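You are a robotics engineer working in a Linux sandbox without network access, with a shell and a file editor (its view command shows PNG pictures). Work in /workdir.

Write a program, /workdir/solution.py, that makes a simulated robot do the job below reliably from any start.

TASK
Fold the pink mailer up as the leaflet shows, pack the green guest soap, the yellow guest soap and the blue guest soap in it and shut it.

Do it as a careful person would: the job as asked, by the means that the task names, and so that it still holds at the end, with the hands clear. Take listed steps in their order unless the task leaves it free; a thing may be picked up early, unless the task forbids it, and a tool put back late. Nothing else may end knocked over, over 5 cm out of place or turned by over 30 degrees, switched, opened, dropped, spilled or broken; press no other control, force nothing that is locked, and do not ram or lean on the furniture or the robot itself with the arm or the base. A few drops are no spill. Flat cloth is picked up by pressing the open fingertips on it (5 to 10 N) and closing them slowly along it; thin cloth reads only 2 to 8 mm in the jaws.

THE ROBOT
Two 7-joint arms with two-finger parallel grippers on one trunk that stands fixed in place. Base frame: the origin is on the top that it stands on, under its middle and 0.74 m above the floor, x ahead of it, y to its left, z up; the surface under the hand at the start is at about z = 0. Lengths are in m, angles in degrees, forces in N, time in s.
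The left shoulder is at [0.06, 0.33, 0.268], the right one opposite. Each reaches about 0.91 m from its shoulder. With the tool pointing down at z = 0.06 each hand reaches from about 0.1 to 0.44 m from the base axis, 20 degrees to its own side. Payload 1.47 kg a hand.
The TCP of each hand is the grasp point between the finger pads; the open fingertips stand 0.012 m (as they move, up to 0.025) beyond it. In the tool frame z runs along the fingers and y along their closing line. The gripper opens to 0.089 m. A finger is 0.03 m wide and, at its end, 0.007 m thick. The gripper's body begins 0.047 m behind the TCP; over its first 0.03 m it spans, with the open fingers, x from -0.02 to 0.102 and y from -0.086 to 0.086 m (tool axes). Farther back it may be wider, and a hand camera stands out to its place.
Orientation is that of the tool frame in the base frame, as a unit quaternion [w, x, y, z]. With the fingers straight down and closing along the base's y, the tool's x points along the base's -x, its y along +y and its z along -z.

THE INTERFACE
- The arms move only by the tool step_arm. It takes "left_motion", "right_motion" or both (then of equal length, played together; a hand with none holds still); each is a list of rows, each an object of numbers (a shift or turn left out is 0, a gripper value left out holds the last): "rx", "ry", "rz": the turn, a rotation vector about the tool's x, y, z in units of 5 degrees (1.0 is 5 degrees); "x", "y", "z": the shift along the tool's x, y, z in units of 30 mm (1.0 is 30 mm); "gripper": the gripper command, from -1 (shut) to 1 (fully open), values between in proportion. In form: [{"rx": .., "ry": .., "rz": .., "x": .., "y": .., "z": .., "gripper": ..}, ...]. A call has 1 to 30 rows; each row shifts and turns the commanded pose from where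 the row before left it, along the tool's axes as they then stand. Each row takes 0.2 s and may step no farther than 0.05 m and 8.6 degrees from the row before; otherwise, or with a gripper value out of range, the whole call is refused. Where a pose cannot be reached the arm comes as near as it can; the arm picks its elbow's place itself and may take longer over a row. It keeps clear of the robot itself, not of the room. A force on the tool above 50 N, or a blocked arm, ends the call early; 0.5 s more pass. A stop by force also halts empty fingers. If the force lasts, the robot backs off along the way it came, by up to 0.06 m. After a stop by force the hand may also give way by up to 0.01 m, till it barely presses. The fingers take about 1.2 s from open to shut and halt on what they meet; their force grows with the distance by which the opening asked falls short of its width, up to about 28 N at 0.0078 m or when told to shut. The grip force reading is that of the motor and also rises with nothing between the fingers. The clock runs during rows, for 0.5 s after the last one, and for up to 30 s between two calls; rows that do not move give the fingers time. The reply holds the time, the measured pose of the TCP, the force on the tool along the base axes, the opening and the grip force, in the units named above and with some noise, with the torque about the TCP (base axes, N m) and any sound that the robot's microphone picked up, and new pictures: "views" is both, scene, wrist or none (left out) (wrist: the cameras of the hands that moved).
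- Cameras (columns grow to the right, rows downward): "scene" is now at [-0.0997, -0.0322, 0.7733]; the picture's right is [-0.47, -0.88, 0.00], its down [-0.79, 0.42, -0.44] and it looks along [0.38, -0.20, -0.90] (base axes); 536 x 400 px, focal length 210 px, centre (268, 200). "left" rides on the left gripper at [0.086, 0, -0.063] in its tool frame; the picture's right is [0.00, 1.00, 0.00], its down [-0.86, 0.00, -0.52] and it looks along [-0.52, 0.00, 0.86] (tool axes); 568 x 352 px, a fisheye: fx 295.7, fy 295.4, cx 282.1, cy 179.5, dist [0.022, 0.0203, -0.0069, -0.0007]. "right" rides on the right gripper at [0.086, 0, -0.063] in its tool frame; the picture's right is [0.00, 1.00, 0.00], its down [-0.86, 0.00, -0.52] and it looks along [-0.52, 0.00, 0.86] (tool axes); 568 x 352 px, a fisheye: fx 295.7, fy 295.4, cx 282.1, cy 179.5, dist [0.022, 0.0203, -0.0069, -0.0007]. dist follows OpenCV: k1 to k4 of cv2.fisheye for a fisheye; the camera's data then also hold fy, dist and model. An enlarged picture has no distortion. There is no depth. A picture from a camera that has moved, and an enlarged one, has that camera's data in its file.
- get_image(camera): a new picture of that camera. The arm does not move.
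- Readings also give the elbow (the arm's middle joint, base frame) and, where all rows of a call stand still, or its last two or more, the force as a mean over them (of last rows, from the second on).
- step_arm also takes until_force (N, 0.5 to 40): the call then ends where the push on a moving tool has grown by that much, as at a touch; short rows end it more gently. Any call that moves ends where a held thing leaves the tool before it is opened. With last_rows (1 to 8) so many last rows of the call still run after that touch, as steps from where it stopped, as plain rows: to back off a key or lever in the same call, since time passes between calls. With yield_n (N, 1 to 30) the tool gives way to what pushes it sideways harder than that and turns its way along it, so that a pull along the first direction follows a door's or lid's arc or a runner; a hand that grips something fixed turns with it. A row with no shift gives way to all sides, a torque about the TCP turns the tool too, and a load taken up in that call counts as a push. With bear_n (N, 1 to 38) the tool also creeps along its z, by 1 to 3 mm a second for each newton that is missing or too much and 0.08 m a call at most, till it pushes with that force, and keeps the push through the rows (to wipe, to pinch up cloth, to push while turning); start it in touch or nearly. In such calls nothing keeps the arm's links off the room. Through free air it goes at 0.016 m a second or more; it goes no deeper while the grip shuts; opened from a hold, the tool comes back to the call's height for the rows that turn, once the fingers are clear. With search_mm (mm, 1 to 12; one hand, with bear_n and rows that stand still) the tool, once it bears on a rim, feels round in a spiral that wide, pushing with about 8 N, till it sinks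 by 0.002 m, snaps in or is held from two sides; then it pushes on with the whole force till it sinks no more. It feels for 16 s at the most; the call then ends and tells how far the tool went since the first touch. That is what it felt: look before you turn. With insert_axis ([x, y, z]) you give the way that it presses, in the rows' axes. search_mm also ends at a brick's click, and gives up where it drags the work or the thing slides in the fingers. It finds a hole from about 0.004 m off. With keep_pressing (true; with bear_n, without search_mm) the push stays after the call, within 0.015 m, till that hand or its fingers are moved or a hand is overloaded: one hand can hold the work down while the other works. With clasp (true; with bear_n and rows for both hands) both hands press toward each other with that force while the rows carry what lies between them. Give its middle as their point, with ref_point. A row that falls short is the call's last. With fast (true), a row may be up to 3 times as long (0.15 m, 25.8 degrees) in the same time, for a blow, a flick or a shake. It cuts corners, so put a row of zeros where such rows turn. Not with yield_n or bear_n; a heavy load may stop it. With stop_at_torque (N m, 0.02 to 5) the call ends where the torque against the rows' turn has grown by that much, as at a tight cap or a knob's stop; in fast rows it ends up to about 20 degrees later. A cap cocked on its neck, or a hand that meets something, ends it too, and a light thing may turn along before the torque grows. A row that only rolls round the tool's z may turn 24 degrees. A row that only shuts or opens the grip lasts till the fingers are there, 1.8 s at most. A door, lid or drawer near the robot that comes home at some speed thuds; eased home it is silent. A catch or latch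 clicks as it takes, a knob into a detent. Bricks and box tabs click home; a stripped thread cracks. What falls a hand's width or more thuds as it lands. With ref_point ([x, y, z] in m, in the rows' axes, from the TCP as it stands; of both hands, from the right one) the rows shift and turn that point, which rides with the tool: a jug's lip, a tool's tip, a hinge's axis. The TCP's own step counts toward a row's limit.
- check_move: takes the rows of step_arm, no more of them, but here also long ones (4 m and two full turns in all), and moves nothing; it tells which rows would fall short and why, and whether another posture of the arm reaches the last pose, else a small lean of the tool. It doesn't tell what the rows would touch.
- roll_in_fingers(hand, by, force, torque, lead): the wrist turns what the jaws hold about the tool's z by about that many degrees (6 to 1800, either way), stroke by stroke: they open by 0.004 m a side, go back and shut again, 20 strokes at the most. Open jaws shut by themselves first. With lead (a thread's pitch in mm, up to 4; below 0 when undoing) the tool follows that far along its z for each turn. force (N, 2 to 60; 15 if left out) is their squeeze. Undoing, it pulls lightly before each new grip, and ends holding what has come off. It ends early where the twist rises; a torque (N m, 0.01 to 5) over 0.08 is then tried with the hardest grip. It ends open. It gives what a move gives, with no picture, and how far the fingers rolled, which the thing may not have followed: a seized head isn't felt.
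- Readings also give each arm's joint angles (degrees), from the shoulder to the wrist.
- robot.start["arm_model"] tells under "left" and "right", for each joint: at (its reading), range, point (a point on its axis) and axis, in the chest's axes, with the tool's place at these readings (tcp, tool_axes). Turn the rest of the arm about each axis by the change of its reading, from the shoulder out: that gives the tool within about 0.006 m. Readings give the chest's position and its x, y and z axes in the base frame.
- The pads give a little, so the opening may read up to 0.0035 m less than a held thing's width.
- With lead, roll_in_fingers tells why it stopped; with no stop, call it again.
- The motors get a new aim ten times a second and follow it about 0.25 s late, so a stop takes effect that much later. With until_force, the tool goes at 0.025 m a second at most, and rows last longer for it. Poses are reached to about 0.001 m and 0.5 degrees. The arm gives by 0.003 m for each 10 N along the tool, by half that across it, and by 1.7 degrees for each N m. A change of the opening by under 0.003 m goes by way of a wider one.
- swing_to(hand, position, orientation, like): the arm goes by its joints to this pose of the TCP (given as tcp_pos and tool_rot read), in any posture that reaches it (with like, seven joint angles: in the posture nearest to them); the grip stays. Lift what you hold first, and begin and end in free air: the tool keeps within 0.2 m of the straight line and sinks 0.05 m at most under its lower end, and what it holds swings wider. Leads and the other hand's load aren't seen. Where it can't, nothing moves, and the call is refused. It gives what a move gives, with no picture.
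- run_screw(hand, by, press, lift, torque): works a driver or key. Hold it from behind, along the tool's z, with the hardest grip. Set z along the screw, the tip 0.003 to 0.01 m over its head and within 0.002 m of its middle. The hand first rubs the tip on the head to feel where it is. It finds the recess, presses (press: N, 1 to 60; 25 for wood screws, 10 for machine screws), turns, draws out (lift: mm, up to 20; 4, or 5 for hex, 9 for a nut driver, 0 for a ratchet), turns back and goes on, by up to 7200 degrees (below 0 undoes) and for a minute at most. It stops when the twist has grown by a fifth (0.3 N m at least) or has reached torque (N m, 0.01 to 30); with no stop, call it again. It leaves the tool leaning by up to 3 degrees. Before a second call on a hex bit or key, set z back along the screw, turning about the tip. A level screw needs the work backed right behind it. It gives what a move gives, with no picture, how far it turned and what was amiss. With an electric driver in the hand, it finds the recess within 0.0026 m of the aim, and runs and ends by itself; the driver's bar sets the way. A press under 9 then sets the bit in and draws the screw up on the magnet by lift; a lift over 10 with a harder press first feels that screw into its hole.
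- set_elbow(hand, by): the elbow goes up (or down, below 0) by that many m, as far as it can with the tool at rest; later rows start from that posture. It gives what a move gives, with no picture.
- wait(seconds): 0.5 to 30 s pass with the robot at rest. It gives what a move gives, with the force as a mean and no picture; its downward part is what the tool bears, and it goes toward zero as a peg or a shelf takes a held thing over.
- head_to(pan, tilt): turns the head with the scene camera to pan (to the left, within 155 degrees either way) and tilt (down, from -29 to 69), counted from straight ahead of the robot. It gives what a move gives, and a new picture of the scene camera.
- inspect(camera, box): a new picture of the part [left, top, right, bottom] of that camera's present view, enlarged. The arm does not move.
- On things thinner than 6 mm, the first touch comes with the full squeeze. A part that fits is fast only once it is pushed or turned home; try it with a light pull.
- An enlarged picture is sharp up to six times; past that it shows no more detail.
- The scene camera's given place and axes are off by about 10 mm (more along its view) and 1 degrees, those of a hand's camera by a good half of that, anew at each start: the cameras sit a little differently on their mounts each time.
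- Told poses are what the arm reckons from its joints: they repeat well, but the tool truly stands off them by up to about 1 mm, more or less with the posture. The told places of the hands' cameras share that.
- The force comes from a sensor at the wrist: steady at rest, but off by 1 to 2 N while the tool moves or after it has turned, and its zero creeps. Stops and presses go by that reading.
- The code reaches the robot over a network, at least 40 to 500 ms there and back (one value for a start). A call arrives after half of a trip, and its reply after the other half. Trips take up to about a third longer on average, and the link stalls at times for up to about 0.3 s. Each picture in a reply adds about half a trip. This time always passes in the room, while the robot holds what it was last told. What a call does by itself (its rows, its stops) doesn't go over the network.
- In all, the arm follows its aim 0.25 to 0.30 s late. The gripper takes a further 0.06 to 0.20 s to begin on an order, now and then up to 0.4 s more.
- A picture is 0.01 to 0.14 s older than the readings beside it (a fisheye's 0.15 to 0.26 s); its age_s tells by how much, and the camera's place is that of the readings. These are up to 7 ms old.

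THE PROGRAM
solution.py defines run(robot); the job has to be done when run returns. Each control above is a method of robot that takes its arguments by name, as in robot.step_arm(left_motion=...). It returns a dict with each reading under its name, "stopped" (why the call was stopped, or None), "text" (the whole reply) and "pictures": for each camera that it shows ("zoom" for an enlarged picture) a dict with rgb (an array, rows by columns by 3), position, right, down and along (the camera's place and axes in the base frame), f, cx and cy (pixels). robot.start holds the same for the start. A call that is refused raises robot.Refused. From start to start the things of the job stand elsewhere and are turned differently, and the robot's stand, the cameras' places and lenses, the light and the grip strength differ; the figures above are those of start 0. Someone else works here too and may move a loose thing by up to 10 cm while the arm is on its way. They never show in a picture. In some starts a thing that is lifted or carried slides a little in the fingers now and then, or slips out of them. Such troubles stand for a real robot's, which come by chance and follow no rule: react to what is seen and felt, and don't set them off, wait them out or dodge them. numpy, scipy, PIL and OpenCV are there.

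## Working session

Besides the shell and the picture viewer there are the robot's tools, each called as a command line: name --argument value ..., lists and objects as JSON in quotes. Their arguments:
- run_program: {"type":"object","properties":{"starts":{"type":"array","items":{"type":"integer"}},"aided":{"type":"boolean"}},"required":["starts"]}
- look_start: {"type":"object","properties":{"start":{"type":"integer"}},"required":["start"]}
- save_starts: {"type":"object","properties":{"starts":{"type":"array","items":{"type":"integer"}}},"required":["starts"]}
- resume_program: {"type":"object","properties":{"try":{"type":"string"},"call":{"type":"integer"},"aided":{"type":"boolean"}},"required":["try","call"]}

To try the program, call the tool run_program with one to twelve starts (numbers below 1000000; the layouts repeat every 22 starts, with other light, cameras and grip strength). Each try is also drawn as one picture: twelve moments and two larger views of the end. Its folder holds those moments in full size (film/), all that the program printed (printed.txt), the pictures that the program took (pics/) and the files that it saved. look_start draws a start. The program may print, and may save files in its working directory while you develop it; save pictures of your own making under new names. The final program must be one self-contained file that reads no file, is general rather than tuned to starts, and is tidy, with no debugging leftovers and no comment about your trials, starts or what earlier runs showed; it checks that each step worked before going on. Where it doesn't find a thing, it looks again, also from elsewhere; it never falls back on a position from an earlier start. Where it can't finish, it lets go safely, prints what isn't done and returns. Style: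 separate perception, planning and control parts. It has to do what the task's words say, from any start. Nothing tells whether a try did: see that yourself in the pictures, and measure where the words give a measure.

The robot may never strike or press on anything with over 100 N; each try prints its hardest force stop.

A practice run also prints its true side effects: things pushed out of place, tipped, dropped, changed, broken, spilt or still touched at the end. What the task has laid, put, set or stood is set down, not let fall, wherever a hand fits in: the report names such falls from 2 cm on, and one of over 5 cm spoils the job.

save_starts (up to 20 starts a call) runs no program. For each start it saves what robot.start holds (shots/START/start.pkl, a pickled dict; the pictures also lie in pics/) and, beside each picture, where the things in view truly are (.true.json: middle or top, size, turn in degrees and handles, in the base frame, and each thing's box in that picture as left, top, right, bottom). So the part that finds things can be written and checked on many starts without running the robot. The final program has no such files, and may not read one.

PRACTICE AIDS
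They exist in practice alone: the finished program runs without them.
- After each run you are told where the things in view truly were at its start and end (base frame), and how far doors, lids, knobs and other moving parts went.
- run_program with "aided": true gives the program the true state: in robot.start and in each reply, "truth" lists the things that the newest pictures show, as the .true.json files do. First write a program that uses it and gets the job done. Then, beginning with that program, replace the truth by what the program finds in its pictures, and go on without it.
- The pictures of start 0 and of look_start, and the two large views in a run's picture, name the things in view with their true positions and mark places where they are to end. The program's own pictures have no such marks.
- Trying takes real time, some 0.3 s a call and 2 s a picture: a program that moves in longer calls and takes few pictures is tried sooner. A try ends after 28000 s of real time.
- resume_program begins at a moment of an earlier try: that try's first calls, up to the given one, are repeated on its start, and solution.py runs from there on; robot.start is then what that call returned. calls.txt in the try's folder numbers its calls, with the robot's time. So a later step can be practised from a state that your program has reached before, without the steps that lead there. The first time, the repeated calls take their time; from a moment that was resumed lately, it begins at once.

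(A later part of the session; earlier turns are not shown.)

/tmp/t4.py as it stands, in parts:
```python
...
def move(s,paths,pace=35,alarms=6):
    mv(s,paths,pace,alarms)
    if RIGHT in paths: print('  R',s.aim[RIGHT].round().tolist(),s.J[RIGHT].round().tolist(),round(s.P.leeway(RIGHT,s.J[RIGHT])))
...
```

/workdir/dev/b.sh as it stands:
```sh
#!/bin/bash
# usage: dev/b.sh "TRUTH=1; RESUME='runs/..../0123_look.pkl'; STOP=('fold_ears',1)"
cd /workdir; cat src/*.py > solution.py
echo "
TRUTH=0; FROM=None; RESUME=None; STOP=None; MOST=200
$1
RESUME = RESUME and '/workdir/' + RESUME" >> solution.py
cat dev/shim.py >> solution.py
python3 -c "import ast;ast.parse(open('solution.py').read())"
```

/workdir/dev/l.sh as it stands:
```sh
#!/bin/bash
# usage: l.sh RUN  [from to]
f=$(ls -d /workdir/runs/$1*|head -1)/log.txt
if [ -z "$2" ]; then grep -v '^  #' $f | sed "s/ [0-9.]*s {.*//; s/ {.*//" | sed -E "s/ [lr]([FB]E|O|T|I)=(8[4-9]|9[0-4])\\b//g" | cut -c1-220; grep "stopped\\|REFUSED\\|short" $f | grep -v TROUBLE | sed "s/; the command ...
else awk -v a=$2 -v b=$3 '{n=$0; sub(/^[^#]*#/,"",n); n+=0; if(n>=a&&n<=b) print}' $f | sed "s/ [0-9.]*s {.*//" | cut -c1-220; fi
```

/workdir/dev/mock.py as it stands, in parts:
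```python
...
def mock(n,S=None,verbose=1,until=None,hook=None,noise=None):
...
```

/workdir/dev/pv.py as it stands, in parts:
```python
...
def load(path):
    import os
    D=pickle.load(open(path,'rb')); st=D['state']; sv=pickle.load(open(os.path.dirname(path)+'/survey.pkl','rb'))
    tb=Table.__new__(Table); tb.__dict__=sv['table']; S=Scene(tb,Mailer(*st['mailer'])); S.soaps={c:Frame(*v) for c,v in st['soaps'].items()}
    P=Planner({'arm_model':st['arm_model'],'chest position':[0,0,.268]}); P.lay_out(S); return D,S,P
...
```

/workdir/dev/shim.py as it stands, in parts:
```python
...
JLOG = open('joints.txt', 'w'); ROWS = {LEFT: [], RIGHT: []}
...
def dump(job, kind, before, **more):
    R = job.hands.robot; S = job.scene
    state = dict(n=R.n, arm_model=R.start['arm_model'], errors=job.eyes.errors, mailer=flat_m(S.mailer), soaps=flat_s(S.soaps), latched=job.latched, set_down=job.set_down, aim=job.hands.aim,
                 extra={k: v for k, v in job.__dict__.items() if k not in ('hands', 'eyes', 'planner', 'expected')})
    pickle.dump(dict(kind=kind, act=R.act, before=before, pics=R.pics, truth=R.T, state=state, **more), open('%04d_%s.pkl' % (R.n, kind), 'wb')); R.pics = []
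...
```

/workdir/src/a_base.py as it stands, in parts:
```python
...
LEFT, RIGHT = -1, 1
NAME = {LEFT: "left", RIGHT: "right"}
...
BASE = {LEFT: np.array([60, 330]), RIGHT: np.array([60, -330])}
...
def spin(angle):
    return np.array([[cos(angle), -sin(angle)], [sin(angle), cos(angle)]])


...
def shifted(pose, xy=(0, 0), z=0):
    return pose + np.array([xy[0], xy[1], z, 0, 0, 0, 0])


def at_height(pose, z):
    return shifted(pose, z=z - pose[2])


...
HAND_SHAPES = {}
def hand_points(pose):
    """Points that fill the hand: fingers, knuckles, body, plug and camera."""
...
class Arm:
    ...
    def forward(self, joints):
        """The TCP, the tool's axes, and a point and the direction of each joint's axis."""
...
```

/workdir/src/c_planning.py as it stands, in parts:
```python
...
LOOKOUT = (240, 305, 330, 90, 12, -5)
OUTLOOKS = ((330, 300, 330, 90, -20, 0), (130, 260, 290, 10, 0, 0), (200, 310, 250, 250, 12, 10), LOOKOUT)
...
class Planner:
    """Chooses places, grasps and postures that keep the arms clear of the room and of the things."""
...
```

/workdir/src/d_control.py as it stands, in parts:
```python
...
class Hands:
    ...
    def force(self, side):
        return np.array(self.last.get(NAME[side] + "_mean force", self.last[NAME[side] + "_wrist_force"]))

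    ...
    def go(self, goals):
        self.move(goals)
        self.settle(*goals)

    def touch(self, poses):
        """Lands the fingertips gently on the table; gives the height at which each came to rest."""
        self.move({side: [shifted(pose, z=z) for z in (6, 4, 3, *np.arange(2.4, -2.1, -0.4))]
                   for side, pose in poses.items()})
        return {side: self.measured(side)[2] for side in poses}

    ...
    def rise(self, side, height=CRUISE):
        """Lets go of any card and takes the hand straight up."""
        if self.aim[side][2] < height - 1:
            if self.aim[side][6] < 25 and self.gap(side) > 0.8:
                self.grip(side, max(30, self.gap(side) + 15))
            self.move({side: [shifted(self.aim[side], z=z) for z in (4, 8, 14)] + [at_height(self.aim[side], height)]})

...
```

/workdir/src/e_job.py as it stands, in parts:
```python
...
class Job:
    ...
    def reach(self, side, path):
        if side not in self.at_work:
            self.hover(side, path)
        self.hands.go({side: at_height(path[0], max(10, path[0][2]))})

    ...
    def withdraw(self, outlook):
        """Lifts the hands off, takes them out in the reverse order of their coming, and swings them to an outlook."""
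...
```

run_program --starts '[19,9,7,12]' --aided true

```text
start 19: the program ran to its end; ended at 737 s after 517 calls; force stops 0; side effects: none; picture: runs/093_start19/film.png
truly, at the start (base frame, m): pink mailer middle [0.211, -0.078, 0.002], turned 102.0 degrees; green guest soap middle [0.201, -0.417, 0.01], turned -145.0 degrees; pink mailer inside top [0.207, -0.078, 0.003], turned 102.0 degrees; yellow guest soap middle [0.29, -0.405, 0.01], turned 84.0 degrees; blue guest soap middle [0.225, 0.336, 0.01], turned 30.0 degrees; pink mailer front wall middle [0.287, -0.061, 0.002], turned to 0.0 degrees (shut 90.0, open 0.0); pink mailer left front ear middle [0.313, -0.18, 0.002], turned to -0.0 degrees (shut 90.0, open 0.0); pink mailer right front ear middle [0.26, 0.058, 0.002], turned to -0.0 degrees (shut 90.0, open 0.0); pink mailer left outer wall middle [0.239, -0.204, 0.002], turned to -0.0 degrees (shut 90.0, open 0.0); pink mailer left wall top middle [0.246, -0.234, 0.002], turned to -0.0 degrees (shut 90.0, open 0.0); pink mailer left inner wall middle [0.252, -0.262, 0.002], turned to 0.0 degrees (shut 90.0, open 0.0); pink mailer right outer wall middle [0.183, 0.049, 0.002], turned to -0.0 degrees (shut 90.0, open 0.0); pink mailer right wall top middle [0.177, 0.079, 0.002], turned to 0.0 degrees (shut 90.0, open 0.0); coffee soap bar middle [-0.028, -0.48, 0.029], turned 88.0 degrees; pink mailer back wall middle [0.135, -0.094, 0.002], turned to -0.0 degrees (shut 90.0, open 0.0); pink mailer right inner wall middle [0.171, 0.107, 0.002], turned to 0.0 degrees (shut 90.0, open 0.0)
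truly, at the end (base frame, m): pink mailer middle [0.211, -0.078, 0.002], turned 102.0 degrees; green guest soap middle [0.201, -0.417, 0.01], turned -145.0 degrees; pink mailer inside top [0.207, -0.078, 0.003], turned 102.0 degrees; yellow guest soap middle [0.29, -0.405, 0.01], turned 84.0 degrees; blue guest soap middle [0.225, 0.336, 0.01], turned 30.0 degrees; pink mailer left front ear middle [0.313, -0.18, 0.002], turned to -0.0 degrees (shut 90.0, open 0.0); pink mailer left inner wall middle [0.252, -0.262, 0.002], turned to 0.0 degrees (shut 90.0, open 0.0); pink mailer left wall top middle [0.246, -0.234, 0.002], turned to -0.0 degrees (shut 90.0, open 0.0); pink mailer left outer wall middle [0.239, -0.204, 0.002], turned to -0.0 degrees (shut 90.0, open 0.0); pink mailer left back ear middle [0.163, -0.213, 0.002], turned to 0.0 degrees (shut 90.0, open 0.0); pink mailer front wall middle [0.287, -0.061, 0.002], turned to 0.0 degrees (shut 90.0, open 0.0); pink mailer back wall middle [0.135, -0.094, 0.002], turned to -0.0 degrees (shut 90.0, open 0.0); pink mailer left lid wing middle [0.084, -0.219, 0.002], turned to 0.0 degrees (shut 90.0, open 0.0); pink mailer right inner wall middle [0.171, 0.107, 0.002], turned to 0.0 degrees (shut 90.0, open 0.0); pink mailer right front ear middle [0.26, 0.058, 0.002], turned to -0.0 degrees (shut 90.0, open 0.0); pink mailer right wall top middle [0.177, 0.079, 0.002], turned to 0.0 degrees (shut 90.0, open 0.0)
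truly, parts that move: pink mailer front wall turns from 90 (shut) to 0 (open) degrees: 0 at the start, 0 to 0 on the way, 0 at the end; pink mailer left front ear turns from 90 (shut) to 0 (open) degrees: -0 at the start, -0 to -0 on the way, -0 at the end; pink mailer right front ear turns from 90 (shut) to 0 (open) degrees: -0 at the start, -0 to -0 on the way, -0 at the end; pink mailer left outer wall turns from 90 (shut) to 0 (open) degrees: -0 at the start, -0 to -0 on the way, -0 at the end; pink mailer left wall top turns from 90 (shut) to 0 (open) degrees: -0 at the start, -0 to -0 on the way, -0 at the end; pink mailer left inner wall turns from 90 (shut) to 0 (open) degrees: 0 at the start, 0 to 0 on the way, 0 at the end; pink mailer right outer wall turns from 90 (shut) to 0 (open) degrees: -0 at the start, -0 to -0 on the way, -0 at the end; pink mailer right wall top turns from 90 (shut) to 0 (open) degrees: 0 at the start, 0 to 0 on the way, 0 at the end
The mailer is folded, packed and shut.

start 9: the program ran to its end; ended at 611 s after 430 calls; force stops 5, the hardest at 88 N; side effects: none; picture: runs/093_start9/film.png
truly, at the start (base frame, m): pink mailer middle [0.11, 0.151, 0.002], turned -95.0 degrees; green guest soap middle [0.214, 0.475, 0.01], turned -135.0 degrees; pink mailer inside top [0.114, 0.15, 0.003], turned -95.0 degrees; yellow guest soap middle [0.058, 0.537, 0.01], turned -12.0 degrees; blue guest soap middle [0.22, -0.076, 0.01], turned -143.0 degrees; mailer leaflet middle [0.456, 0.052, 0.133], turned -100.0 degrees; pink mailer tuck flap middle [0.336, 0.13, 0.002], turned to -0.0 degrees (shut 90.0, open 0.0); pink mailer right lid wing middle [0.254, 0.026, 0.002], turned to 0.0 degrees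 (shut 90.0, open 0.0); pink mailer lid middle [0.264, 0.136, 0.002], turned to -0.0 degrees (shut 90.0, open 0.0); pink mailer right back ear middle [0.175, 0.022, 0.002], turned to 0.0 degrees (shut 90.0, open 0.0); pink mailer left lid wing middle [0.275, 0.247, 0.002], turned to 0.0 degrees (shut 90.0, open 0.0); pink mailer back wall middle [0.188, 0.143, 0.002], turned to -0.0 degrees (shut 90.0, open 0.0); coffee soap bar middle [0.378, 0.53, 0.029], turned -92.0 degrees
truly, at the end (base frame, m): pink mailer middle [0.11, 0.151, 0.002], turned -95.0 degrees; green guest soap middle [0.214, 0.475, 0.01], turned -135.0 degrees; pink mailer inside top [0.114, 0.15, 0.003], turned -95.0 degrees; yellow guest soap middle [0.058, 0.537, 0.01], turned -12.0 degrees; blue guest soap middle [0.22, -0.076, 0.01], turned -143.0 degrees; pink mailer left lid wing middle [0.275, 0.247, 0.002], turned to 0.0 degrees (shut 90.0, open 0.0); pink mailer tuck flap middle [0.336, 0.13, 0.002], turned to -0.0 degrees (shut 90.0, open 0.0); pink mailer lid middle [0.264, 0.136, 0.002], turned to -0.0 degrees (shut 90.0, open 0.0); pink mailer left back ear middle [0.198, 0.265, 0.002], turned to 0.0 degrees (shut 90.0, open 0.0); mailer leaflet middle [0.497, 0.038, 0.133], turned -107.0 degrees; pink mailer back wall middle [0.188, 0.143, 0.002], turned to -0.0 degrees (shut 90.0, open 0.0); pink mailer left outer wall middle [0.122, 0.28, 0.002], turned to -0.0 degrees (shut 90.0, open 0.0); pink mailer left wall top middle [0.125, 0.31, 0.002], turned to -0.0 degrees (shut 90.0, open 0.0); pink mailer left inner wall middle [0.128, 0.339, 0.002], turned to 0.0 degrees (shut 90.0, open 0.0); pink mailer right lid wing middle [0.254, 0.026, 0.002], turned to 0.0 degrees (shut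 90.0, open 0.0); coffee soap bar middle [0.378, 0.53, 0.029], turned -92.0 degrees
truly, parts that move: pink mailer tuck flap turns from 90 (shut) to 0 (open) degrees: -0 at the start, -0 to -0 on the way, -0 at the end; pink mailer right lid wing turns from 90 (shut) to 0 (open) degrees: 0 at the start, 0 to 0 on the way, 0 at the end; pink mailer lid turns from 90 (shut) to 0 (open) degrees: -0 at the start, -0 to -0 on the way, -0 at the end; pink mailer right back ear turns from 90 (shut) to 0 (open) degrees: 0 at the start, 0 to 0 on the way, 0 at the end; pink mailer left lid wing turns from 90 (shut) to 0 (open) degrees: 0 at the start, 0 to 0 on the way, 0 at the end; pink mailer back wall turns from 90 (shut) to 0 (open) degrees: -0 at the start, -0 to -0 on the way, -0 at the end; pink mailer left back ear turns from 90 (shut) to 0 (open) degrees: 0 at the start, 0 to 0 on the way, 0 at the end; pink mailer left inner wall turns from 90 (shut) to 0 (open) degrees: 0 at the start, 0 to 0 on the way, 0 at the end
0 stopped in row 14 (left hand): the force on the tool passed its limit at 50 N (t
1 stopped in row 13 (left hand): the force on the tool passed its limit at 50 N (t
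6 stopped in row 14 (left hand): the force on the tool passed its limit at 88 N (t
8 stopped in row 13 (left hand): the force on the tool passed its limit at 50 N (t
18 stopped in row 14 (left hand): the force on the tool passed its limit at 50 N (t
The mailer is folded, packed and shut.

start 7: the program ran to its end; ended at 824 s after 553 calls; force stops 0; side effects: none; picture: runs/093_start7/film.png
truly, at the start (base frame, m): pink mailer middle [0.164, -0.118, 0.002], turned 110.0 degrees; green guest soap middle [0.057, -0.512, 0.01], turned 124.0 degrees; pink mailer inside top [0.16, -0.12, 0.003], turned 110.0 degrees; yellow guest soap middle [0.176, -0.514, 0.01], turned -63.0 degrees; blue guest soap middle [0.002, 0.12, 0.01], turned -82.0 degrees; pink mailer front wall middle [0.237, -0.092, 0.002], turned to 0.0 degrees (shut 90.0, open 0.0); pink mailer left front ear middle [0.277, -0.207, 0.002], turned to -0.0 degrees (shut 90.0, open 0.0); coffee soap bar middle [-0.078, -0.53, 0.029], turned 88.0 degrees; pink mailer right front ear middle [0.194, 0.023, 0.002], turned to -0.0 degrees (shut 90.0, open 0.0); pink mailer left outer wall middle [0.208, -0.241, 0.002], turned to -0.0 degrees (shut 90.0, open 0.0); pink mailer left wall top middle [0.218, -0.269, 0.002], turned to -0.0 degrees (shut 90.0, open 0.0); pink mailer left inner wall middle [0.228, -0.296, 0.002], turned to 0.0 degrees (shut 90.0, open 0.0); pink mailer right outer wall middle [0.12, 0.004, 0.002], turned to -0.0 degrees (shut 90.0, open 0.0); pink mailer right wall top middle [0.11, 0.032, 0.002], turned to 0.0 degrees (shut 90.0, open 0.0); pink mailer left back ear middle [0.133, -0.259, 0.002], turned to 0.0 degrees (shut 90.0, open 0.0); pink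 mailer back wall middle [0.09, -0.145, 0.002], turned to -0.0 degrees (shut 90.0, open 0.0)
truly, at the end (base frame, m): pink mailer middle [0.164, -0.118, 0.002], turned 110.0 degrees; green guest soap middle [0.057, -0.512, 0.01], turned 124.0 degrees; pink mailer inside top [0.16, -0.12, 0.003], turned 110.0 degrees; yellow guest soap middle [0.176, -0.514, 0.01], turned -63.0 degrees; blue guest soap middle [0.002, 0.12, 0.01], turned -82.0 degrees; pink mailer left front ear middle [0.277, -0.207, 0.002], turned to -0.0 degrees (shut 90.0, open 0.0); pink mailer left inner wall middle [0.228, -0.296, 0.002], turned to 0.0 degrees (shut 90.0, open 0.0); pink mailer left wall top middle [0.218, -0.269, 0.002], turned to -0.0 degrees (shut 90.0, open 0.0); pink mailer left outer wall middle [0.208, -0.241, 0.002], turned to -0.0 degrees (shut 90.0, open 0.0); pink mailer front wall middle [0.237, -0.092, 0.002], turned to 0.0 degrees (shut 90.0, open 0.0); pink mailer left back ear middle [0.133, -0.259, 0.002], turned to 0.0 degrees (shut 90.0, open 0.0); pink mailer back wall middle [0.09, -0.145, 0.002], turned to -0.0 degrees (shut 90.0, open 0.0); pink mailer left lid wing middle [0.056, -0.276, 0.002], turned to 0.0 degrees (shut 90.0, open 0.0); pink mailer right front ear middle [0.194, 0.023, 0.002], turned to -0.0 degrees (shut 90.0, open 0.0); pink mailer lid middle [0.019, -0.171, 0.002], turned to -0.0 degrees (shut 90.0, open 0.0); pink mailer right outer wall middle [0.12, 0.004, 0.002], turned to -0.0 degrees (shut 90.0, open 0.0)
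truly, parts that move: pink mailer front wall turns from 90 (shut) to 0 (open) degrees: 0 at the start, 0 to 0 on the way, 0 at the end; pink mailer left front ear turns from 90 (shut) to 0 (open) degrees: -0 at the start, -0 to -0 on the way, -0 at the end; pink mailer right front ear turns from 90 (shut) to 0 (open) degrees: -0 at the start, -0 to -0 on the way, -0 at the end; pink mailer left outer wall turns from 90 (shut) to 0 (open) degrees: -0 at the start, -0 to -0 on the way, -0 at the end; pink mailer left wall top turns from 90 (shut) to 0 (open) degrees: -0 at the start, -0 to -0 on the way, -0 at the end; pink mailer left inner wall turns from 90 (shut) to 0 (open) degrees: 0 at the start, 0 to 0 on the way, 0 at the end; pink mailer right outer wall turns from 90 (shut) to 0 (open) degrees: -0 at the start, -0 to -0 on the way, -0 at the end; pink mailer right wall top turns from 90 (shut) to 0 (open) degrees: 0 at the start, 0 to 0 on the way, 0 at the end
The mailer is folded, packed and shut.

start 12: the program ran to its end; ended at 688 s after 480 calls; force stops 1, the hardest at 50 N; side effects: none; picture: runs/093_start12/film.png
truly, at the start (base frame, m): pink mailer middle [0.155, 0.151, 0.002], turned -59.0 degrees; green guest soap middle [0.233, 0.556, 0.01], turned -136.0 degrees; pink mailer inside top [0.159, 0.153, 0.003], turned -59.0 degrees; yellow guest soap middle [0.13, 0.664, 0.01], turned 79.0 degrees; blue guest soap middle [0.348, -0.021, 0.01], turned -76.0 degrees; mailer leaflet middle [0.511, 0.195, 0.133], turned -91.0 degrees; pink mailer right lid wing middle [0.346, 0.138, 0.002], turned to 0.0 degrees (shut 90.0, open 0.0); pink mailer right back ear middle [0.284, 0.087, 0.002], turned to 0.0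 degrees (shut 90.0, open 0.0); pink mailer right inner wall middle [0.254, -0.01, 0.002], turned to 0.0 degrees (shut 90.0, open 0.0); pink mailer right wall top middle [0.239, 0.015, 0.002], turned to 0.0 degrees (shut 90.0, open 0.0); pink mailer right outer wall middle [0.223, 0.04, 0.002], turned to -0.0 degrees (shut 90.0, open 0.0); pink mailer lid middle [0.287, 0.232, 0.002], turned to -0.0 degrees (shut 90.0, open 0.0); pink mailer tuck flap middle [0.349, 0.27, 0.002], turned to -0.0 degrees (shut 90.0, open 0.0); pink mailer back wall middle [0.222, 0.192, 0.002], turned to -0.0 degrees (shut 90.0, open 0.0); pink mailer right front ear middle [0.154, 0.007, 0.002], turned to -0.0 degrees (shut 90.0, open 0.0); coffee soap bar middle [0.378, 0.63, 0.029], turned -92.0 degrees
truly, at the end (base frame, m): pink mailer middle [0.155, 0.151, 0.002], turned -59.0 degrees; green guest soap middle [0.233, 0.556, 0.01], turned -136.0 degrees; pink mailer inside top [0.159, 0.153, 0.003], turned -59.0 degrees; yellow guest soap middle [0.13, 0.664, 0.01], turned 79.0 degrees; blue guest soap middle [0.348, -0.021, 0.01], turned -76.0 degrees; pink mailer tuck flap middle [0.349, 0.27, 0.002], turned to -0.0 degrees (shut 90.0, open 0.0); pink mailer lid middle [0.287, 0.232, 0.002], turned to -0.0 degrees (shut 90.0, open 0.0); mailer leaflet middle [0.554, 0.189, 0.133], turned -90.0 degrees; pink mailer right lid wing middle [0.346, 0.138, 0.002], turned to 0.0 degrees (shut 90.0, open 0.0); pink mailer left lid wing middle [0.23, 0.327, 0.002], turned to 0.0 degrees (shut 90.0, open 0.0); pink mailer back wall middle [0.222, 0.192, 0.002], turned to -0.0 degrees (shut 90.0, open 0.0); pink mailer right back ear middle [0.284, 0.087, 0.002], turned to 0.0 degrees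 (shut 90.0, open 0.0); pink mailer left back ear middle [0.157, 0.296, 0.002], turned to 0.0 degrees (shut 90.0, open 0.0); pink mailer right outer wall middle [0.223, 0.04, 0.002], turned to -0.0 degrees (shut 90.0, open 0.0); pink mailer left outer wall middle [0.087, 0.262, 0.002], turned to -0.0 degrees (shut 90.0, open 0.0); pink mailer right wall top middle [0.239, 0.015, 0.002], turned to 0.0 degrees (shut 90.0, open 0.0)
truly, parts that move: pink mailer right lid wing turns from 90 (shut) to 0 (open) degrees: 0 at the start, 0 to 0 on the way, 0 at the end; pink mailer right back ear turns from 90 (shut) to 0 (open) degrees: 0 at the start, 0 to 0 on the way, 0 at the end; pink mailer right inner wall turns from 90 (shut) to 0 (open) degrees: 0 at the start, 0 to 0 on the way, 0 at the end; pink mailer right wall top turns from 90 (shut) to 0 (open) degrees: 0 at the start, 0 to 0 on the way, 0 at the end; pink mailer right outer wall turns from 90 (shut) to 0 (open) degrees: -0 at the start, -0 to -0 on the way, -0 at the end; pink mailer lid turns from 90 (shut) to 0 (open) degrees: -0 at the start, -0 to -0 on the way, -0 at the end; pink mailer tuck flap turns from 90 (shut) to 0 (open) degrees: -0 at the start, -0 to -0 on the way, -0 at the end; pink mailer back wall turns from 90 (shut) to 0 (open) degrees: -0 at the start, -0 to -0 on the way, -0 at the end
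11 stopped in row 16 (left hand): the force on the tool passed its limit at 50 N (t
The mailer is folded, packed and shut.
```

```bash
cd /workdir; python3 - <<'EOF'
import pickle,glob,numpy as np,re
D=sum([pickle.load(open(f,'rb')) for f in glob.glob('runs/093*/edge.pkl')],[])
for d in sorted(D,key=lambda d:(d['side'],d['bad'][2])):
    w=d['why']; w=w if w=='jump' else re.search(r'\(row \d+: ([^;]*)',w).group(1)[-22:] if '(row' in w else w[:60]
    print(d['side'],*d['bad'].round().astype(int),'>',int(d['now'][2]),w)
EOF
```

```text
-1 13 -92 -55 178 -29 97 10 > 10 jump
-1 46 -40 -53 181 -74 32 -96 > -60 jump
-1 21 -68 -46 182 -24 46 80 > -55 jump
-1 25 -19 -43 171 -2 62 -134 > -43  meet the robot's body
-1 59 -37 -34 180 -33 62 -79 > -34  meet the robot's body
-1 47 -40 -31 182 -76 38 1 > -31  meet the robot's body
-1 13 -58 -29 181 -6 50 -55 > -36 jump
-1 25 -31 -26 172 -7 71 -32 > -26  meet the robot's body
-1 52 -73 -25 182 -40 74 61 > -36 jump
-1 14 -59 -23 174 -8 86 85 > 36 jump
-1 30 -25 -21 167 -6 75 -137 > -21  meet the robot's body
-1 67 -64 -18 182 -39 79 -46 > -28 jump
-1 8 -25 -14 177 1 57 114 > -13  meet the robot's body
-1 7 -29 -7 179 2 57 25 > -7  meet the robot's body
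-1 31 -50 -7 176 -8 78 -13 > -7  meet the robot's body
-1 34 -45 -7 175 -9 77 15 > -7  meet the robot's body
-1 4 -39 -3 177 48 33 81 > 9 jump
-1 10 -88 -3 178 0 94 127 > -4  meet the robot's body
-1 13 -70 -3 182 0 68 -47 > -29 jump
-1 11 -41 1 183 4 50 100 > -44 jump
-1 -3 -39 2 182 19 49 -128 > -51 jump
-1 -6 -41 5 182 11 63 -67 > 5  meet the robot's body
-1 45 -53 11 172 -6 90 32 > 10  meet the robot's body
-1 23 -62 12 182 -8 51 109 > -1 jump
-1 7 -72 13 173 7 96 -50 > 13  meet the robot's body
-1 8 -48 14 182 19 33 -77 > 23  meet the robot's body
-1 -11 -37 15 182 22 55 -108 > 17  meet the robot's body
-1 8 -30 17 183 -45 16 -58 > 3 jump
-1 -19 -18 19 175 91 36 -130 > 12 jump
-1 -2 -18 21 175 114 18 -69 > 14 jump
-1 -5 -81 22 179 18 93 109 > 22  meet the robot's body
-1 -7 -64 23 182 26 69 6 > 23  meet the robot's body
-1 13 -57 23 182 7 43 -5 > -5 jump
-1 -11 -51 24 180 46 47 63 > 24  meet the robot's body
-1 -26 -32 26 179 44 50 -161 > 0 jump
-1 33 -86 26 181 4 84 -24 > -33 jump
-1 -13 -33 26 178 20 61 -156 > 26  meet the robot's body
-1 -31 -31 33 178 57 48 -146 > 33  meet the robot's body
-1 -3 -39 35 178 27 28 129 > 29 jump
-1 12 -50 36 178 -12 38 70 > -3 jump
-1 -10 -39 43 163 11 89 -145 > 28 jump
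-1 -10 -67 43 169 20 97 0 > 43  meet the robot's body
-1 3 -74 43 172 20 98 32 > 43  meet the robot's body
-1 -23 -27 44 173 79 28 -132 > 32 jump
-1 -14 -20 44 175 12 11 93 > 37 jump
-1 -5 -24 45 175 -55 23 99 > 31 jump
-1 3 -35 46 174 14 66 -128 > 46  meet the robot's body
-1 -44 -32 52 173 35 66 -145 > 44 jump
-1 -26 -25 53 166 15 72 18 > 53  meet the robot's body
-1 -6 -30 56 172 3 45 89 > 49 jump
-1 -15 -28 61 171 17 64 -58 > 62  meet the robot's body
-1 -36 -43 69 168 45 54 32 > 53 jump
-1 -46 -40 72 167 43 64 -39 > 63 jump
-1 -41 -43 75 168 39 68 -12 > 60 jump
-1 -38 -58 89 162 49 58 -129 > 84 jump
1 145 9 -151 176 -57 -18 -35 > -145 jump
1 31 -51 -76 177 -40 64 -70 > -77  meet the robot's body
1 61 -19 -67 182 -7 -13 -7 > -98 jump
1 30 -34 -46 182 -7 20 82 > -60 jump
1 43 -47 -45 182 -38 60 27 > -51 jump
1 43 -62 -41 183 -41 65 90 > -54 jump
1 14 -28 -40 177 -8 58 14 > -40  meet the robot's body
1 12 -91 -38 176 -16 94 -90 > -24 jump
1 39 -75 -36 172 -20 98 53 > -36  meet the robot's body
1 26 -16 -30 172 -3 59 -111 > -30  meet the robot's body
1 17 -47 -25 182 -4 38 -123 > -41 jump
1 38 -33 -25 182 -63 30 -91 > -51 jump
1 28 -33 -23 183 -81 20 -58 > -22 (1 is at the shoulder)
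1 6 -40 -19 168 -1 88 23 > -19  meet the robot's body
1 22 -30 -16 182 -8 4 123 > -24 jump
1 54 -77 -16 178 -21 93 145 > -16  meet the robot's body
1 25 -33 -12 183 -26 28 -92 > -32 jump
1 61 -86 -5 178 -22 97 80 > -31 jump
1 59 -43 -5 181 -24 67 -17 > -12 jump
1 29 -48 -1 182 -41 35 -54 > -9 jump
1 15 -36 4 165 0 89 -17 > 4  meet the robot's body
1 -5 -72 7 183 31 55 45 > 8  meet the robot's body
1 22 -23 9 172 -3 65 -125 > 9  meet the robot's body
1 -1 -21 10 169 6 70 -108 > 10  meet the robot's body
1 4 -30 10 181 34 26 99 > -45 jump
1 -16 -50 10 181 34 58 -147 > 11  meet the robot's body
1 -22 -43 11 179 42 57 5 > 26 jump
1 -26 -42 12 181 22 68 93 > 12  meet the robot's body
1 8 -18 12 182 2 0 -92 > -47 jump
1 -18 -45 13 180 40 54 62 > -2 jump
1 -16 -85 14 182 31 78 105 > 21 jump
1 4 -34 15 182 -18 5 128 > 8 jump
1 -19 -42 19 179 60 47 -61 > 19  meet the robot's body
1 -3 -8 19 182 -2 -18 -98 > 20  meet the robot's body
1 -5 -42 19 182 23 54 -161 > 21  meet the robot's body
1 -27 -30 20 178 23 62 -110 > 20  meet the robot's body
1 -27 -40 21 166 14 92 9 > 21  meet the robot's body
1 -22 -65 21 182 29 77 -101 > 22  meet the robot's body
1 11 -35 22 181 2 33 -88 > -42 jump
1 15 -59 22 182 -4 34 42 > 0 jump
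1 32 -54 23 182 -19 50 -69 > 8 jump
1 -15 -45 23 182 28 60 17 > 23  meet the robot's body
1 -29 -29 23 169 18 75 105 > 23  meet the robot's body
1 16 -66 24 182 12 71 131 > -20 jump
1 -1 -54 24 182 28 50 12 > 24  meet the robot's body
1 0 -26 25 178 58 18 62 > 25  meet the robot's body
1 39 -73 27 180 -1 80 154 > 26  meet the robot's body
1 -38 -36 31 179 35 65 45 > 32  meet the robot's body
1 3 -60 31 174 16 86 84 > 31  meet the robot's body
1 -25 -35 33 167 16 85 -99 > 33  meet the robot's body
1 0 -74 33 178 21 91 -16 > 33  meet the robot's body
1 13 -31 35 178 4 48 -7 > 27 jump
1 7 -55 35 178 18 78 111 > 35  meet the robot's body
1 -13 -19 37 173 99 18 -35 > 26 jump
1 -9 -33 41 175 32 27 68 > 35 jump
1 -2 -48 45 175 20 48 -117 > 39 jump
1 -27 -30 45 173 55 39 96 > 38 jump
1 -5 -56 48 174 23 37 -58 > 42 jump
1 -45 -27 51 171 59 49 -150 > 37 jump
1 -22 -32 70 169 21 60 145 > 62 jump
1 -45 -13 86 164 6 64 -96 > 87  meet the robot's body
1 -57 -48 90 160 94 38 -66 > 91  meet the robot's body
1 -58 -37 93 161 108 25 -79 > 93 jump
1 -50 -32 93 165 31 10 -132 > 90 jump
1 -42 -45 95 164 35 19 142 > 92 jump
```

```bash
cd /workdir && cat > /tmp/t6.py <<'EOF'
exec(open('dev/mock.py').read())
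D=sum([pickle.load(open(f,'rb')) for f in glob.glob('runs/093*/edge.pkl')],[])
P=Planner(pickle.load(open('shots/9/start.pkl','rb')))
def fold(j): return min(181,182.5-0.25*max(0,j[2]-15)-0.05*max(0,j[4]))-j[3]
out=[]
for d in D:
    if fold(d['bad'])<0: continue
    H=hand_points(d['pose']); r=np.linalg.norm(H[:,:2]-BASE[d['side']],axis=1); k=np.argmin(r+1000*(H[:,2]>330)); pts=P.arms[d['side']].forward(d['bad'])[2]
    out.append((round(r[k]),round(H[k,2]),HAND_SHAPES[0][k].round().astype(int).tolist(),round(np.linalg.norm(pts[4]-pts[1])),round(pts[4][2]),round(fold(d['bad'])),d['why']=='jump',d['bad'].round().astype(int).tolist()))
for o in sorted(out): print(str(o).replace(', ',' '))
print(sorted(round(fold(d['ok']),1) for d in D)[:40])
EOF
python3 /tmp/t6.py 2>&1 | sed 's/np.float64//g' | cut -c1-300
```

```text
(56 210 [-23 -48 -72] 182 384 3 False [3 -74 43 172 20 98 32])
(60 238 [30 -46 -102] 149 408 3 False [10 -88 -3 178 0 94 127])
(61 123 [-15 6 0] 201 369 13 False [6 -40 -19 168 -1 88 23])
(61 218 [-23 48 -72] 176 416 8 False [7 -72 13 173 7 96 -50])
(62 127 [-15 -6 0] 214 376 16 False [15 -36 4 165 0 89 -17])
(62 169 [7 50 -58] 168 368 3 False [3 -60 31 174 16 86 84])
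(62 185 [23 -48 -72] 143 384 1 False [-5 -81 22 179 18 93 109])
(63 130 [-15 6 0] 212 378 14 False [-27 -40 21 166 14 92 9])
(63 187 [23 48 -72] 148 389 3 False [54 -77 -16 178 -21 93 145])
(64 177 [-7 -50 -58] 170 378 7 True [14 -59 -23 174 -8 86 85])
(65 131 [-15 6 0] 180 398 9 False [39 -75 -36 172 -20 98 53])
(65 208 [-53 13 -101] 151 352 3 True [13 -92 -55 178 -29 97 10])
(66 134 [-15 -6 0] 198 390 6 False [-10 -67 43 169 20 97 0])
(67 248 [-30 46 -117] 148 404 3 True [61 -86 -5 178 -22 97 80])
(68 95 [-7 -50 -58] 150 296 2 False [-27 -30 20 178 23 62 -110])
(68 118 [-15 6 0] 178 382 9 False [45 -53 11 172 -6 90 32])
(70 25 [-15 6 0] 153 280 4 False [14 -28 -40 177 -8 58 14])
(71 23 [-15 -6 0] 142 290 2 False [7 -29 -7 179 2 57 25])
(71 196 [7 -50 -58] 161 390 5 True [12 -91 -38 176 -16 94 -90])
(72 96 [-15 -6 0] 208 350 11 False [-25 -35 33 167 16 85 -99])
(73 21 [15 -6 0] 152 287 4 False [8 -25 -14 177 1 57 114])
(75 90 [7 -50 -58] 182 277 9 False [26 -16 -30 172 -3 59 -111])
(75 99 [23 48 -72] 141 294 1 False [59 -37 -34 180 -33 62 -79])
(76 21 [15 -6 0] 222 257 0 False [-45 -13 86 164 6 64 -96])
(76 64 [-15 6 0] 182 321 9 False [25 -31 -26 172 -7 71 -32])
(77 44 [15 -6 0] 180 302 9 False [22 -23 9 172 -3 65 -125])
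(77 53 [0 -6 0] 195 309 12 False [-1 -21 10 169 6 70 -108])
(77 59 [-15 -6 0] 212 303 6 False [-26 -25 53 166 15 72 18])
(77 85 [-15 6 0] 160 357 5 False [31 -50 -7 176 -8 78 -13])
(77 125 [15 6 0] 229 366 12 True [-10 -39 43 163 11 89 -145])
(78 41 [8 13 -10] 186 279 10 False [25 -19 -43 171 -2 62 -134])
(79 78 [15 6 0] 206 328 14 False [30 -25 -21 167 -6 75 -137])
(79 81 [-15 6 0] 166 351 6 False [34 -45 -7 175 -9 77 15])
(80 70 [15 6 0] 194 327 10 False [-29 -29 23 169 18 75 105])
(80 82 [-7 -50 -58] 156 268 4 False [31 -51 -76 177 -40 64 -70])
(80 141 [103 12 -85] 150 299 1 False [-13 -33 26 178 20 61 -156])
(81 45 [15 6 0] 172 303 0 False [3 -35 46 174 14 66 -128])
(123 245 [-32 -32 -292] 166 275 0 True [-2 -18 21 175 114 18 -69])
(130 204 [30 -46 -147] 136 332 0 False [-16 -50 10 181 34 58 -147])
(130 294 [32 32 -292] 134 277 0 True [46 -40 -53 181 -74 32 -96])
(139 159 [-30 46 -117] 144 323 1 True [-22 -43 11 179 42 57 5])
(143 143 [23 48 -102] 140 322 1 True [-18 -45 13 180 40 54 62])
(151 242 [-32 32 -292] 166 276 2 True [-19 -18 19 175 91 36 -130])
(159 303 [32 32 -292] 135 287 0 True [4 -30 10 181 34 26 99])
(161 275 [-32 -32 -292] 161 246 5 True [145 9 -151 176 -57 -18 -35])
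(168 321 [32 -32 -292] 154 326 3 True [4 -39 -3 177 48 33 81])
(176 224 [-32 -32 -251] 165 276 0 True [-5 -24 45 175 -55 23 99])
[(-2.6), (-2.1), (-2.1), (-2.0), (-1.6), (-1.5), (-1.5), (-1.4), (-1.4), (-1.1), (-0.9), (-0.9), (-0.9), (-0.7), (-0.6), (-0.6), (-0.6), (-0.4), (-0.4), (-0.4), (-0.3), (-0.3), (-0.3), (-0.2), (-0.1), (-0.1), (-0.1), (-0.0), (0.0), (0.0), (0.0), (0.0), (0.1), (0.1), (0.1), (0.2), (0.2), (0.2), (0.2)
```

```bash
cd /workdir; dev/l.sh 088_start19 36 43 | cut -c1-150; dev/l.sh 088_start19 103 106 | cut -c1-150; grep -B1 "passed its limit" runs/088_start19/log.txt | grep "^  #" | cut -c1-140 | tail -8;  dev/l.sh 088_start5 86 90 | cut -c1-150; dev/l.sh 088_start19 | grep -A2 "ACT.*clasp" | grep LOOK
```

```text
  #36 step_ t58 l[161.4,-78.5,51.9] F[-3,-4,2] g0.0 r[-161.4,-78.7,50.3] F[4,-1,-1] g0.0 
  #37 step_ t59 l[161.4,-78.6,51.8] F[-3,-4,2] g0.0 r[-162.2,-76.1,50.0] F[4,-1,-1] g0.0 
  #39 step_ t60 l[161.6,-88.7,13.2] F[-3,-4,2] g0.0 r[-162.0,-76.5,9.7] F[4,-1,-1] g0.0 
  #40 step_ t64 l[161.1,-89.3,3.0] F[1,-3,11] g0.0 r[-161.9,-76.1,-0.4] F[4,0,3] g0.0 
  #41 step_ t65 l[161.1,-89.3,3.0] F[1,-3,11] g0.0 r[-161.9,-76.1,-0.4] F[3,0,3] g0.0 
  #42 step_ t67 l[153.9,-88.6,2.9] F[3,-3,10] g0.0 r[-153.0,-76.5,-0.5] F[-1,-1,2] g0.0 
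  #43 step_ t68 l[159.4,-84.1,3.1] F[0,-3,4] g0.0 r[-148.6,-85.3,-0.5] F[3,-1,-1] g0.0 stopped in row 5 (right hand): the force on the tool passed its
  #103 step_ t175 l[161.8,-89.2,13.4] F[-4,-3,2] g0.0 r[-161.9,-77.2,9.9] F[3,-2,-1] g0.0 
  #104 step_ t179 l[160.8,-89.0,2.9] F[0,-3,11] g0.0 r[-162.0,-77.9,-0.4] F[3,-1,2] g0.0 
  #105 step_ t180 l[160.9,-89.0,2.9] F[0,-3,11] g0.0 r[-162.0,-77.9,-0.4] F[3,-1,2] g0.0 
  #106 step_ t181 l[156.6,-88.0,3.1] F[-3,-3,3] g0.0 r[-157.6,-77.8,-0.4] F[4,-2,0] g0.0 stopped in row 4 (left hand): the force on the tool passed it
  #126 step_ t216 l[161.0,-89.0,3.0] F[-1,-3,7] g0.0 r[-161.6,-77.2,-0.4] F[3,1,6] g0.0 
  #127 step_ t218 l[158.4,-88.5,3.1] F[-4,-3,2] g0.0 r[-159.1,-77.4,-0.3] F[3,-2,-1] g0.0 stopped in row 3 (left hand): the force on the too
  #171 step_ t304 l[-80.4,-111.3,-0.2] F[-4,-4,6] g0.0 r[-43.0,256.1,2.8] F[0,3,3] g0.0 
  #172 step_ t305 l[-71.1,-115.0,-0.1] F[-5,-1,3] g0.0 r[-53.3,254.8,2.8] F[1,-2,0] g0.0 stopped in row 5 (right hand): the force on the too
  #193 step_ t338 l[-80.1,-111.3,-0.1] F[-3,-4,7] g0.0 r[-44.1,256.5,2.8] F[0,2,3] g0.0 
  #194 step_ t339 l[-73.2,-113.9,-0.1] F[-5,1,2] g0.0 r[-50.0,255.6,2.8] F[0,-2,0] g0.0 stopped in row 4 (right hand): the force on the tool
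  #239 step_ t423 l[-102.2,211.2,1.3] F[1,-2,0] g0.0 r[102.1,222.8,-0.4] F[0,-2,3] g0.0 
  #240 step_ t425 l[-94.1,211.7,2.0] F[0,-1,1] g0.0 r[93.5,222.4,-0.3] F[0,-1,0] g0.0 stopped in row 4 (right hand): the force on the tool p
  #87 step_ t156 l[160.7,-77.2,10.5] F[0,0,0] g0.0 r[-161.8,-88.6,13.0] F[0,0,0] g0.0 
  #88 step_ t160 l[160.8,-77.0,-2.2] F[0,0,0] g0.0 r[-161.1,-88.9,2.6] F[-3,-1,9] g0.0 
  #89 step_ t161 l[160.9,-77.1,-2.1] F[0,0,0] g0.0 r[-161.1,-88.8,2.6] F[-3,-1,9] g0.0 
  #90 step_ t162 l[156.9,-78.0,-1.4] F[0,0,0] g0.0 r[-156.3,-88.5,2.9] F[0,-1,1] g0.0 stopped in row 4 (right hand): the force on the tool passed its 
LOOK #53 (212,-75,104.8) 
LOOK #74 (216,-69,110.8) 
LOOK #95 (220,-64,116.1) 
LOOK #116 (220,-64,116.1) 
LOOK #137 (220,-64,116.1) 
LOOK #161 (258,-19,169.8) 
LOOK #182 (255,-19,172.8) 
LOOK #204 (251,-18,174.8) 
LOOK #230 (165,-44,239.8) 
LOOK #250 (165,-44,239.9) 
LOOK #273 (100,-9,269.6) 
LOOK #324 (190,-100,269.9) B=34 L=7
```

```bash
cd /workdir && cat > /tmp/m.py <<'EOF'
def main(J):
    H=J.hands; P=J.planner; R=H.robot; rng=np.random.default_rng(1); out=[]
    for s in NAME: H.rise(s,330)
    J.withdraw(OUTLOOKS[0]); J.withdraw(LOOKOUT); side=LEFT
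    base=np.array([300,200,0,-30,0,0,0.]); J.reach(side,[base])
    for n in range(90):
        gap=(0,5)[n//15%2]; depth=rng.choice([1.2,0.5,2.5]); pace=rng.choice([1.5,3,8]); way=rng.choice([0,90,180,270]); az=rng.choice([-30,60])
        p=base.copy(); p[3]=az; p[6]=gap; stage='touch'
        try:
            H.go({side:at_height(p,8)}); z=H.touch({side:p})[side]; f=H.force(side)[2]; stage='set'; H.move({side:at_height(p,z-depth)}); stage='slide'
            H.move({side:shifted(p,spin(way-30)[:,0]*(10 if pace<8 else 32),z-depth)},pace); stage='ok'
        except Trouble as e: stage+=' '+str(e)[8:17]
        out.append((gap,float(depth),float(pace),int(way),int(az),stage)); print(out[-1],round(z,1),f,H.force(side),file=JLOG)
        H.move({side:[shifted(H.aim[side],z=3),shifted(H.aim[side],z=8)]})
    pickle.dump(out,open('slides.pkl','wb'))
EOF
dev/b.sh "MOST=100
$(cat /tmp/m.py)"
```

```text
(no output)
```

run_program --starts '[19]' --aided true

```text
start 19: the program ran to its end; ended at 886 s after 488 calls; force stops 7, the hardest at 50 N; side effects: none; picture: runs/094_start19/film.png
truly, at the start (base frame, m): pink mailer middle [0.211, -0.078, 0.002], turned 102.0 degrees; green guest soap middle [0.201, -0.417, 0.01], turned -145.0 degrees; pink mailer inside top [0.207, -0.078, 0.003], turned 102.0 degrees; yellow guest soap middle [0.29, -0.405, 0.01], turned 84.0 degrees; blue guest soap middle [0.225, 0.336, 0.01], turned 30.0 degrees; pink mailer front wall middle [0.287, -0.061, 0.002], turned to 0.0 degrees (shut 90.0, open 0.0); pink mailer left front ear middle [0.313, -0.18, 0.002], turned to -0.0 degrees (shut 90.0, open 0.0); pink mailer right front ear middle [0.26, 0.058, 0.002], turned to -0.0 degrees (shut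 90.0, open 0.0); pink mailer left outer wall middle [0.239, -0.204, 0.002], turned to -0.0 degrees (shut 90.0, open 0.0); pink mailer left wall top middle [0.246, -0.234, 0.002], turned to -0.0 degrees (shut 90.0, open 0.0); pink mailer left inner wall middle [0.252, -0.262, 0.002], turned to 0.0 degrees (shut 90.0, open 0.0); pink mailer right outer wall middle [0.183, 0.049, 0.002], turned to -0.0 degrees (shut 90.0, open 0.0); pink mailer right wall top middle [0.177, 0.079, 0.002], turned to 0.0 degrees (shut 90.0, open 0.0); coffee soap bar middle [-0.028, -0.48, 0.029], turned 88.0 degrees; pink mailer back wall middle [0.135, -0.094, 0.002], turned to -0.0 degrees (shut 90.0, open 0.0); pink mailer right inner wall middle [0.171, 0.107, 0.002], turned to 0.0 degrees (shut 90.0, open 0.0)
truly, at the end (base frame, m): pink mailer middle [0.211, -0.078, 0.002], turned 102.0 degrees; green guest soap middle [0.201, -0.417, 0.01], turned -145.0 degrees; pink mailer inside top [0.207, -0.078, 0.003], turned 102.0 degrees; yellow guest soap middle [0.29, -0.405, 0.01], turned 84.0 degrees; blue guest soap middle [0.225, 0.336, 0.01], turned 30.0 degrees; pink mailer right front ear middle [0.26, 0.058, 0.002], turned to -0.0 degrees (shut 90.0, open 0.0); pink mailer right inner wall middle [0.171, 0.107, 0.002], turned to 0.0 degrees (shut 90.0, open 0.0); pink mailer right wall top middle [0.177, 0.079, 0.002], turned to 0.0 degrees (shut 90.0, open 0.0); pink mailer right outer wall middle [0.183, 0.049, 0.002], turned to -0.0 degrees (shut 90.0, open 0.0); pink mailer right back ear middle [0.11, 0.025, 0.002], turned to 0.0 degrees (shut 90.0, open 0.0); pink mailer front wall middle [0.287, -0.061, 0.002], turned to 0.0 degrees (shut 90.0, open 0.0); pink mailer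 right lid wing middle [0.036, -0.003, 0.002], turned to 0.0 degrees (shut 90.0, open 0.0); pink mailer back wall middle [0.135, -0.094, 0.002], turned to -0.0 degrees (shut 90.0, open 0.0); pink mailer left front ear middle [0.313, -0.18, 0.002], turned to -0.0 degrees (shut 90.0, open 0.0); pink mailer left inner wall middle [0.252, -0.262, 0.002], turned to 0.0 degrees (shut 90.0, open 0.0); pink mailer left wall top middle [0.246, -0.234, 0.002], turned to -0.0 degrees (shut 90.0, open 0.0)
truly, parts that move: pink mailer front wall turns from 90 (shut) to 0 (open) degrees: 0 at the start, 0 to 0 on the way, 0 at the end; pink mailer left front ear turns from 90 (shut) to 0 (open) degrees: -0 at the start, -0 to -0 on the way, -0 at the end; pink mailer right front ear turns from 90 (shut) to 0 (open) degrees: -0 at the start, -0 to -0 on the way, -0 at the end; pink mailer left outer wall turns from 90 (shut) to 0 (open) degrees: -0 at the start, -0 to -0 on the way, -0 at the end; pink mailer left wall top turns from 90 (shut) to 0 (open) degrees: -0 at the start, -0 to -0 on the way, -0 at the end; pink mailer left inner wall turns from 90 (shut) to 0 (open) degrees: 0 at the start, 0 to 0 on the way, 0 at the end; pink mailer right outer wall turns from 90 (shut) to 0 (open) degrees: -0 at the start, -0 to -0 on the way, -0 at the end; pink mailer right wall top turns from 90 (shut) to 0 (open) degrees: 0 at the start, 0 to 0 on the way, 0 at the end
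The mailer is folded, packed and shut.
```

```bash
cd /workdir; grep "^(" runs/094_start19/joints.txt | grep -v "'ok'" | cut -c1-120;  grep "^(" runs/094_start19/joints.txt | grep -c "'ok'"
```

```text
(0, 1.2, 8.0, 0, -30, 'slide in row 3 ') 0.0 9.3 [ 4.3 -2.3  1.4]
(0, 0.5, 3.0, 0, 60, 'slide in row 3 ') -0.2 9.7 [ 4.1 -1.8  2.5]
(0, 2.5, 8.0, 0, 60, 'slide in row 3 ') -0.0 9.7 [ 3.5 -0.8  5.1]
(0, 2.5, 1.5, 0, -30, 'slide in row 5 ') -0.2 8.5 [ 4.  -2.3  2.4]
(5, 2.5, 8.0, 0, -30, 'slide in row 4 ') 0.2 8.5 [ 3.9 -1.7  4.4]
(5, 1.2, 3.0, 0, -30, 'slide in row 4 ') 0.1 8.2 [ 4.  -2.2  2.1]
(0, 1.2, 1.5, 0, -30, 'slide in row 5 ') -0.2 8.1 [ 1.4 -1.7  9.7]
83
```

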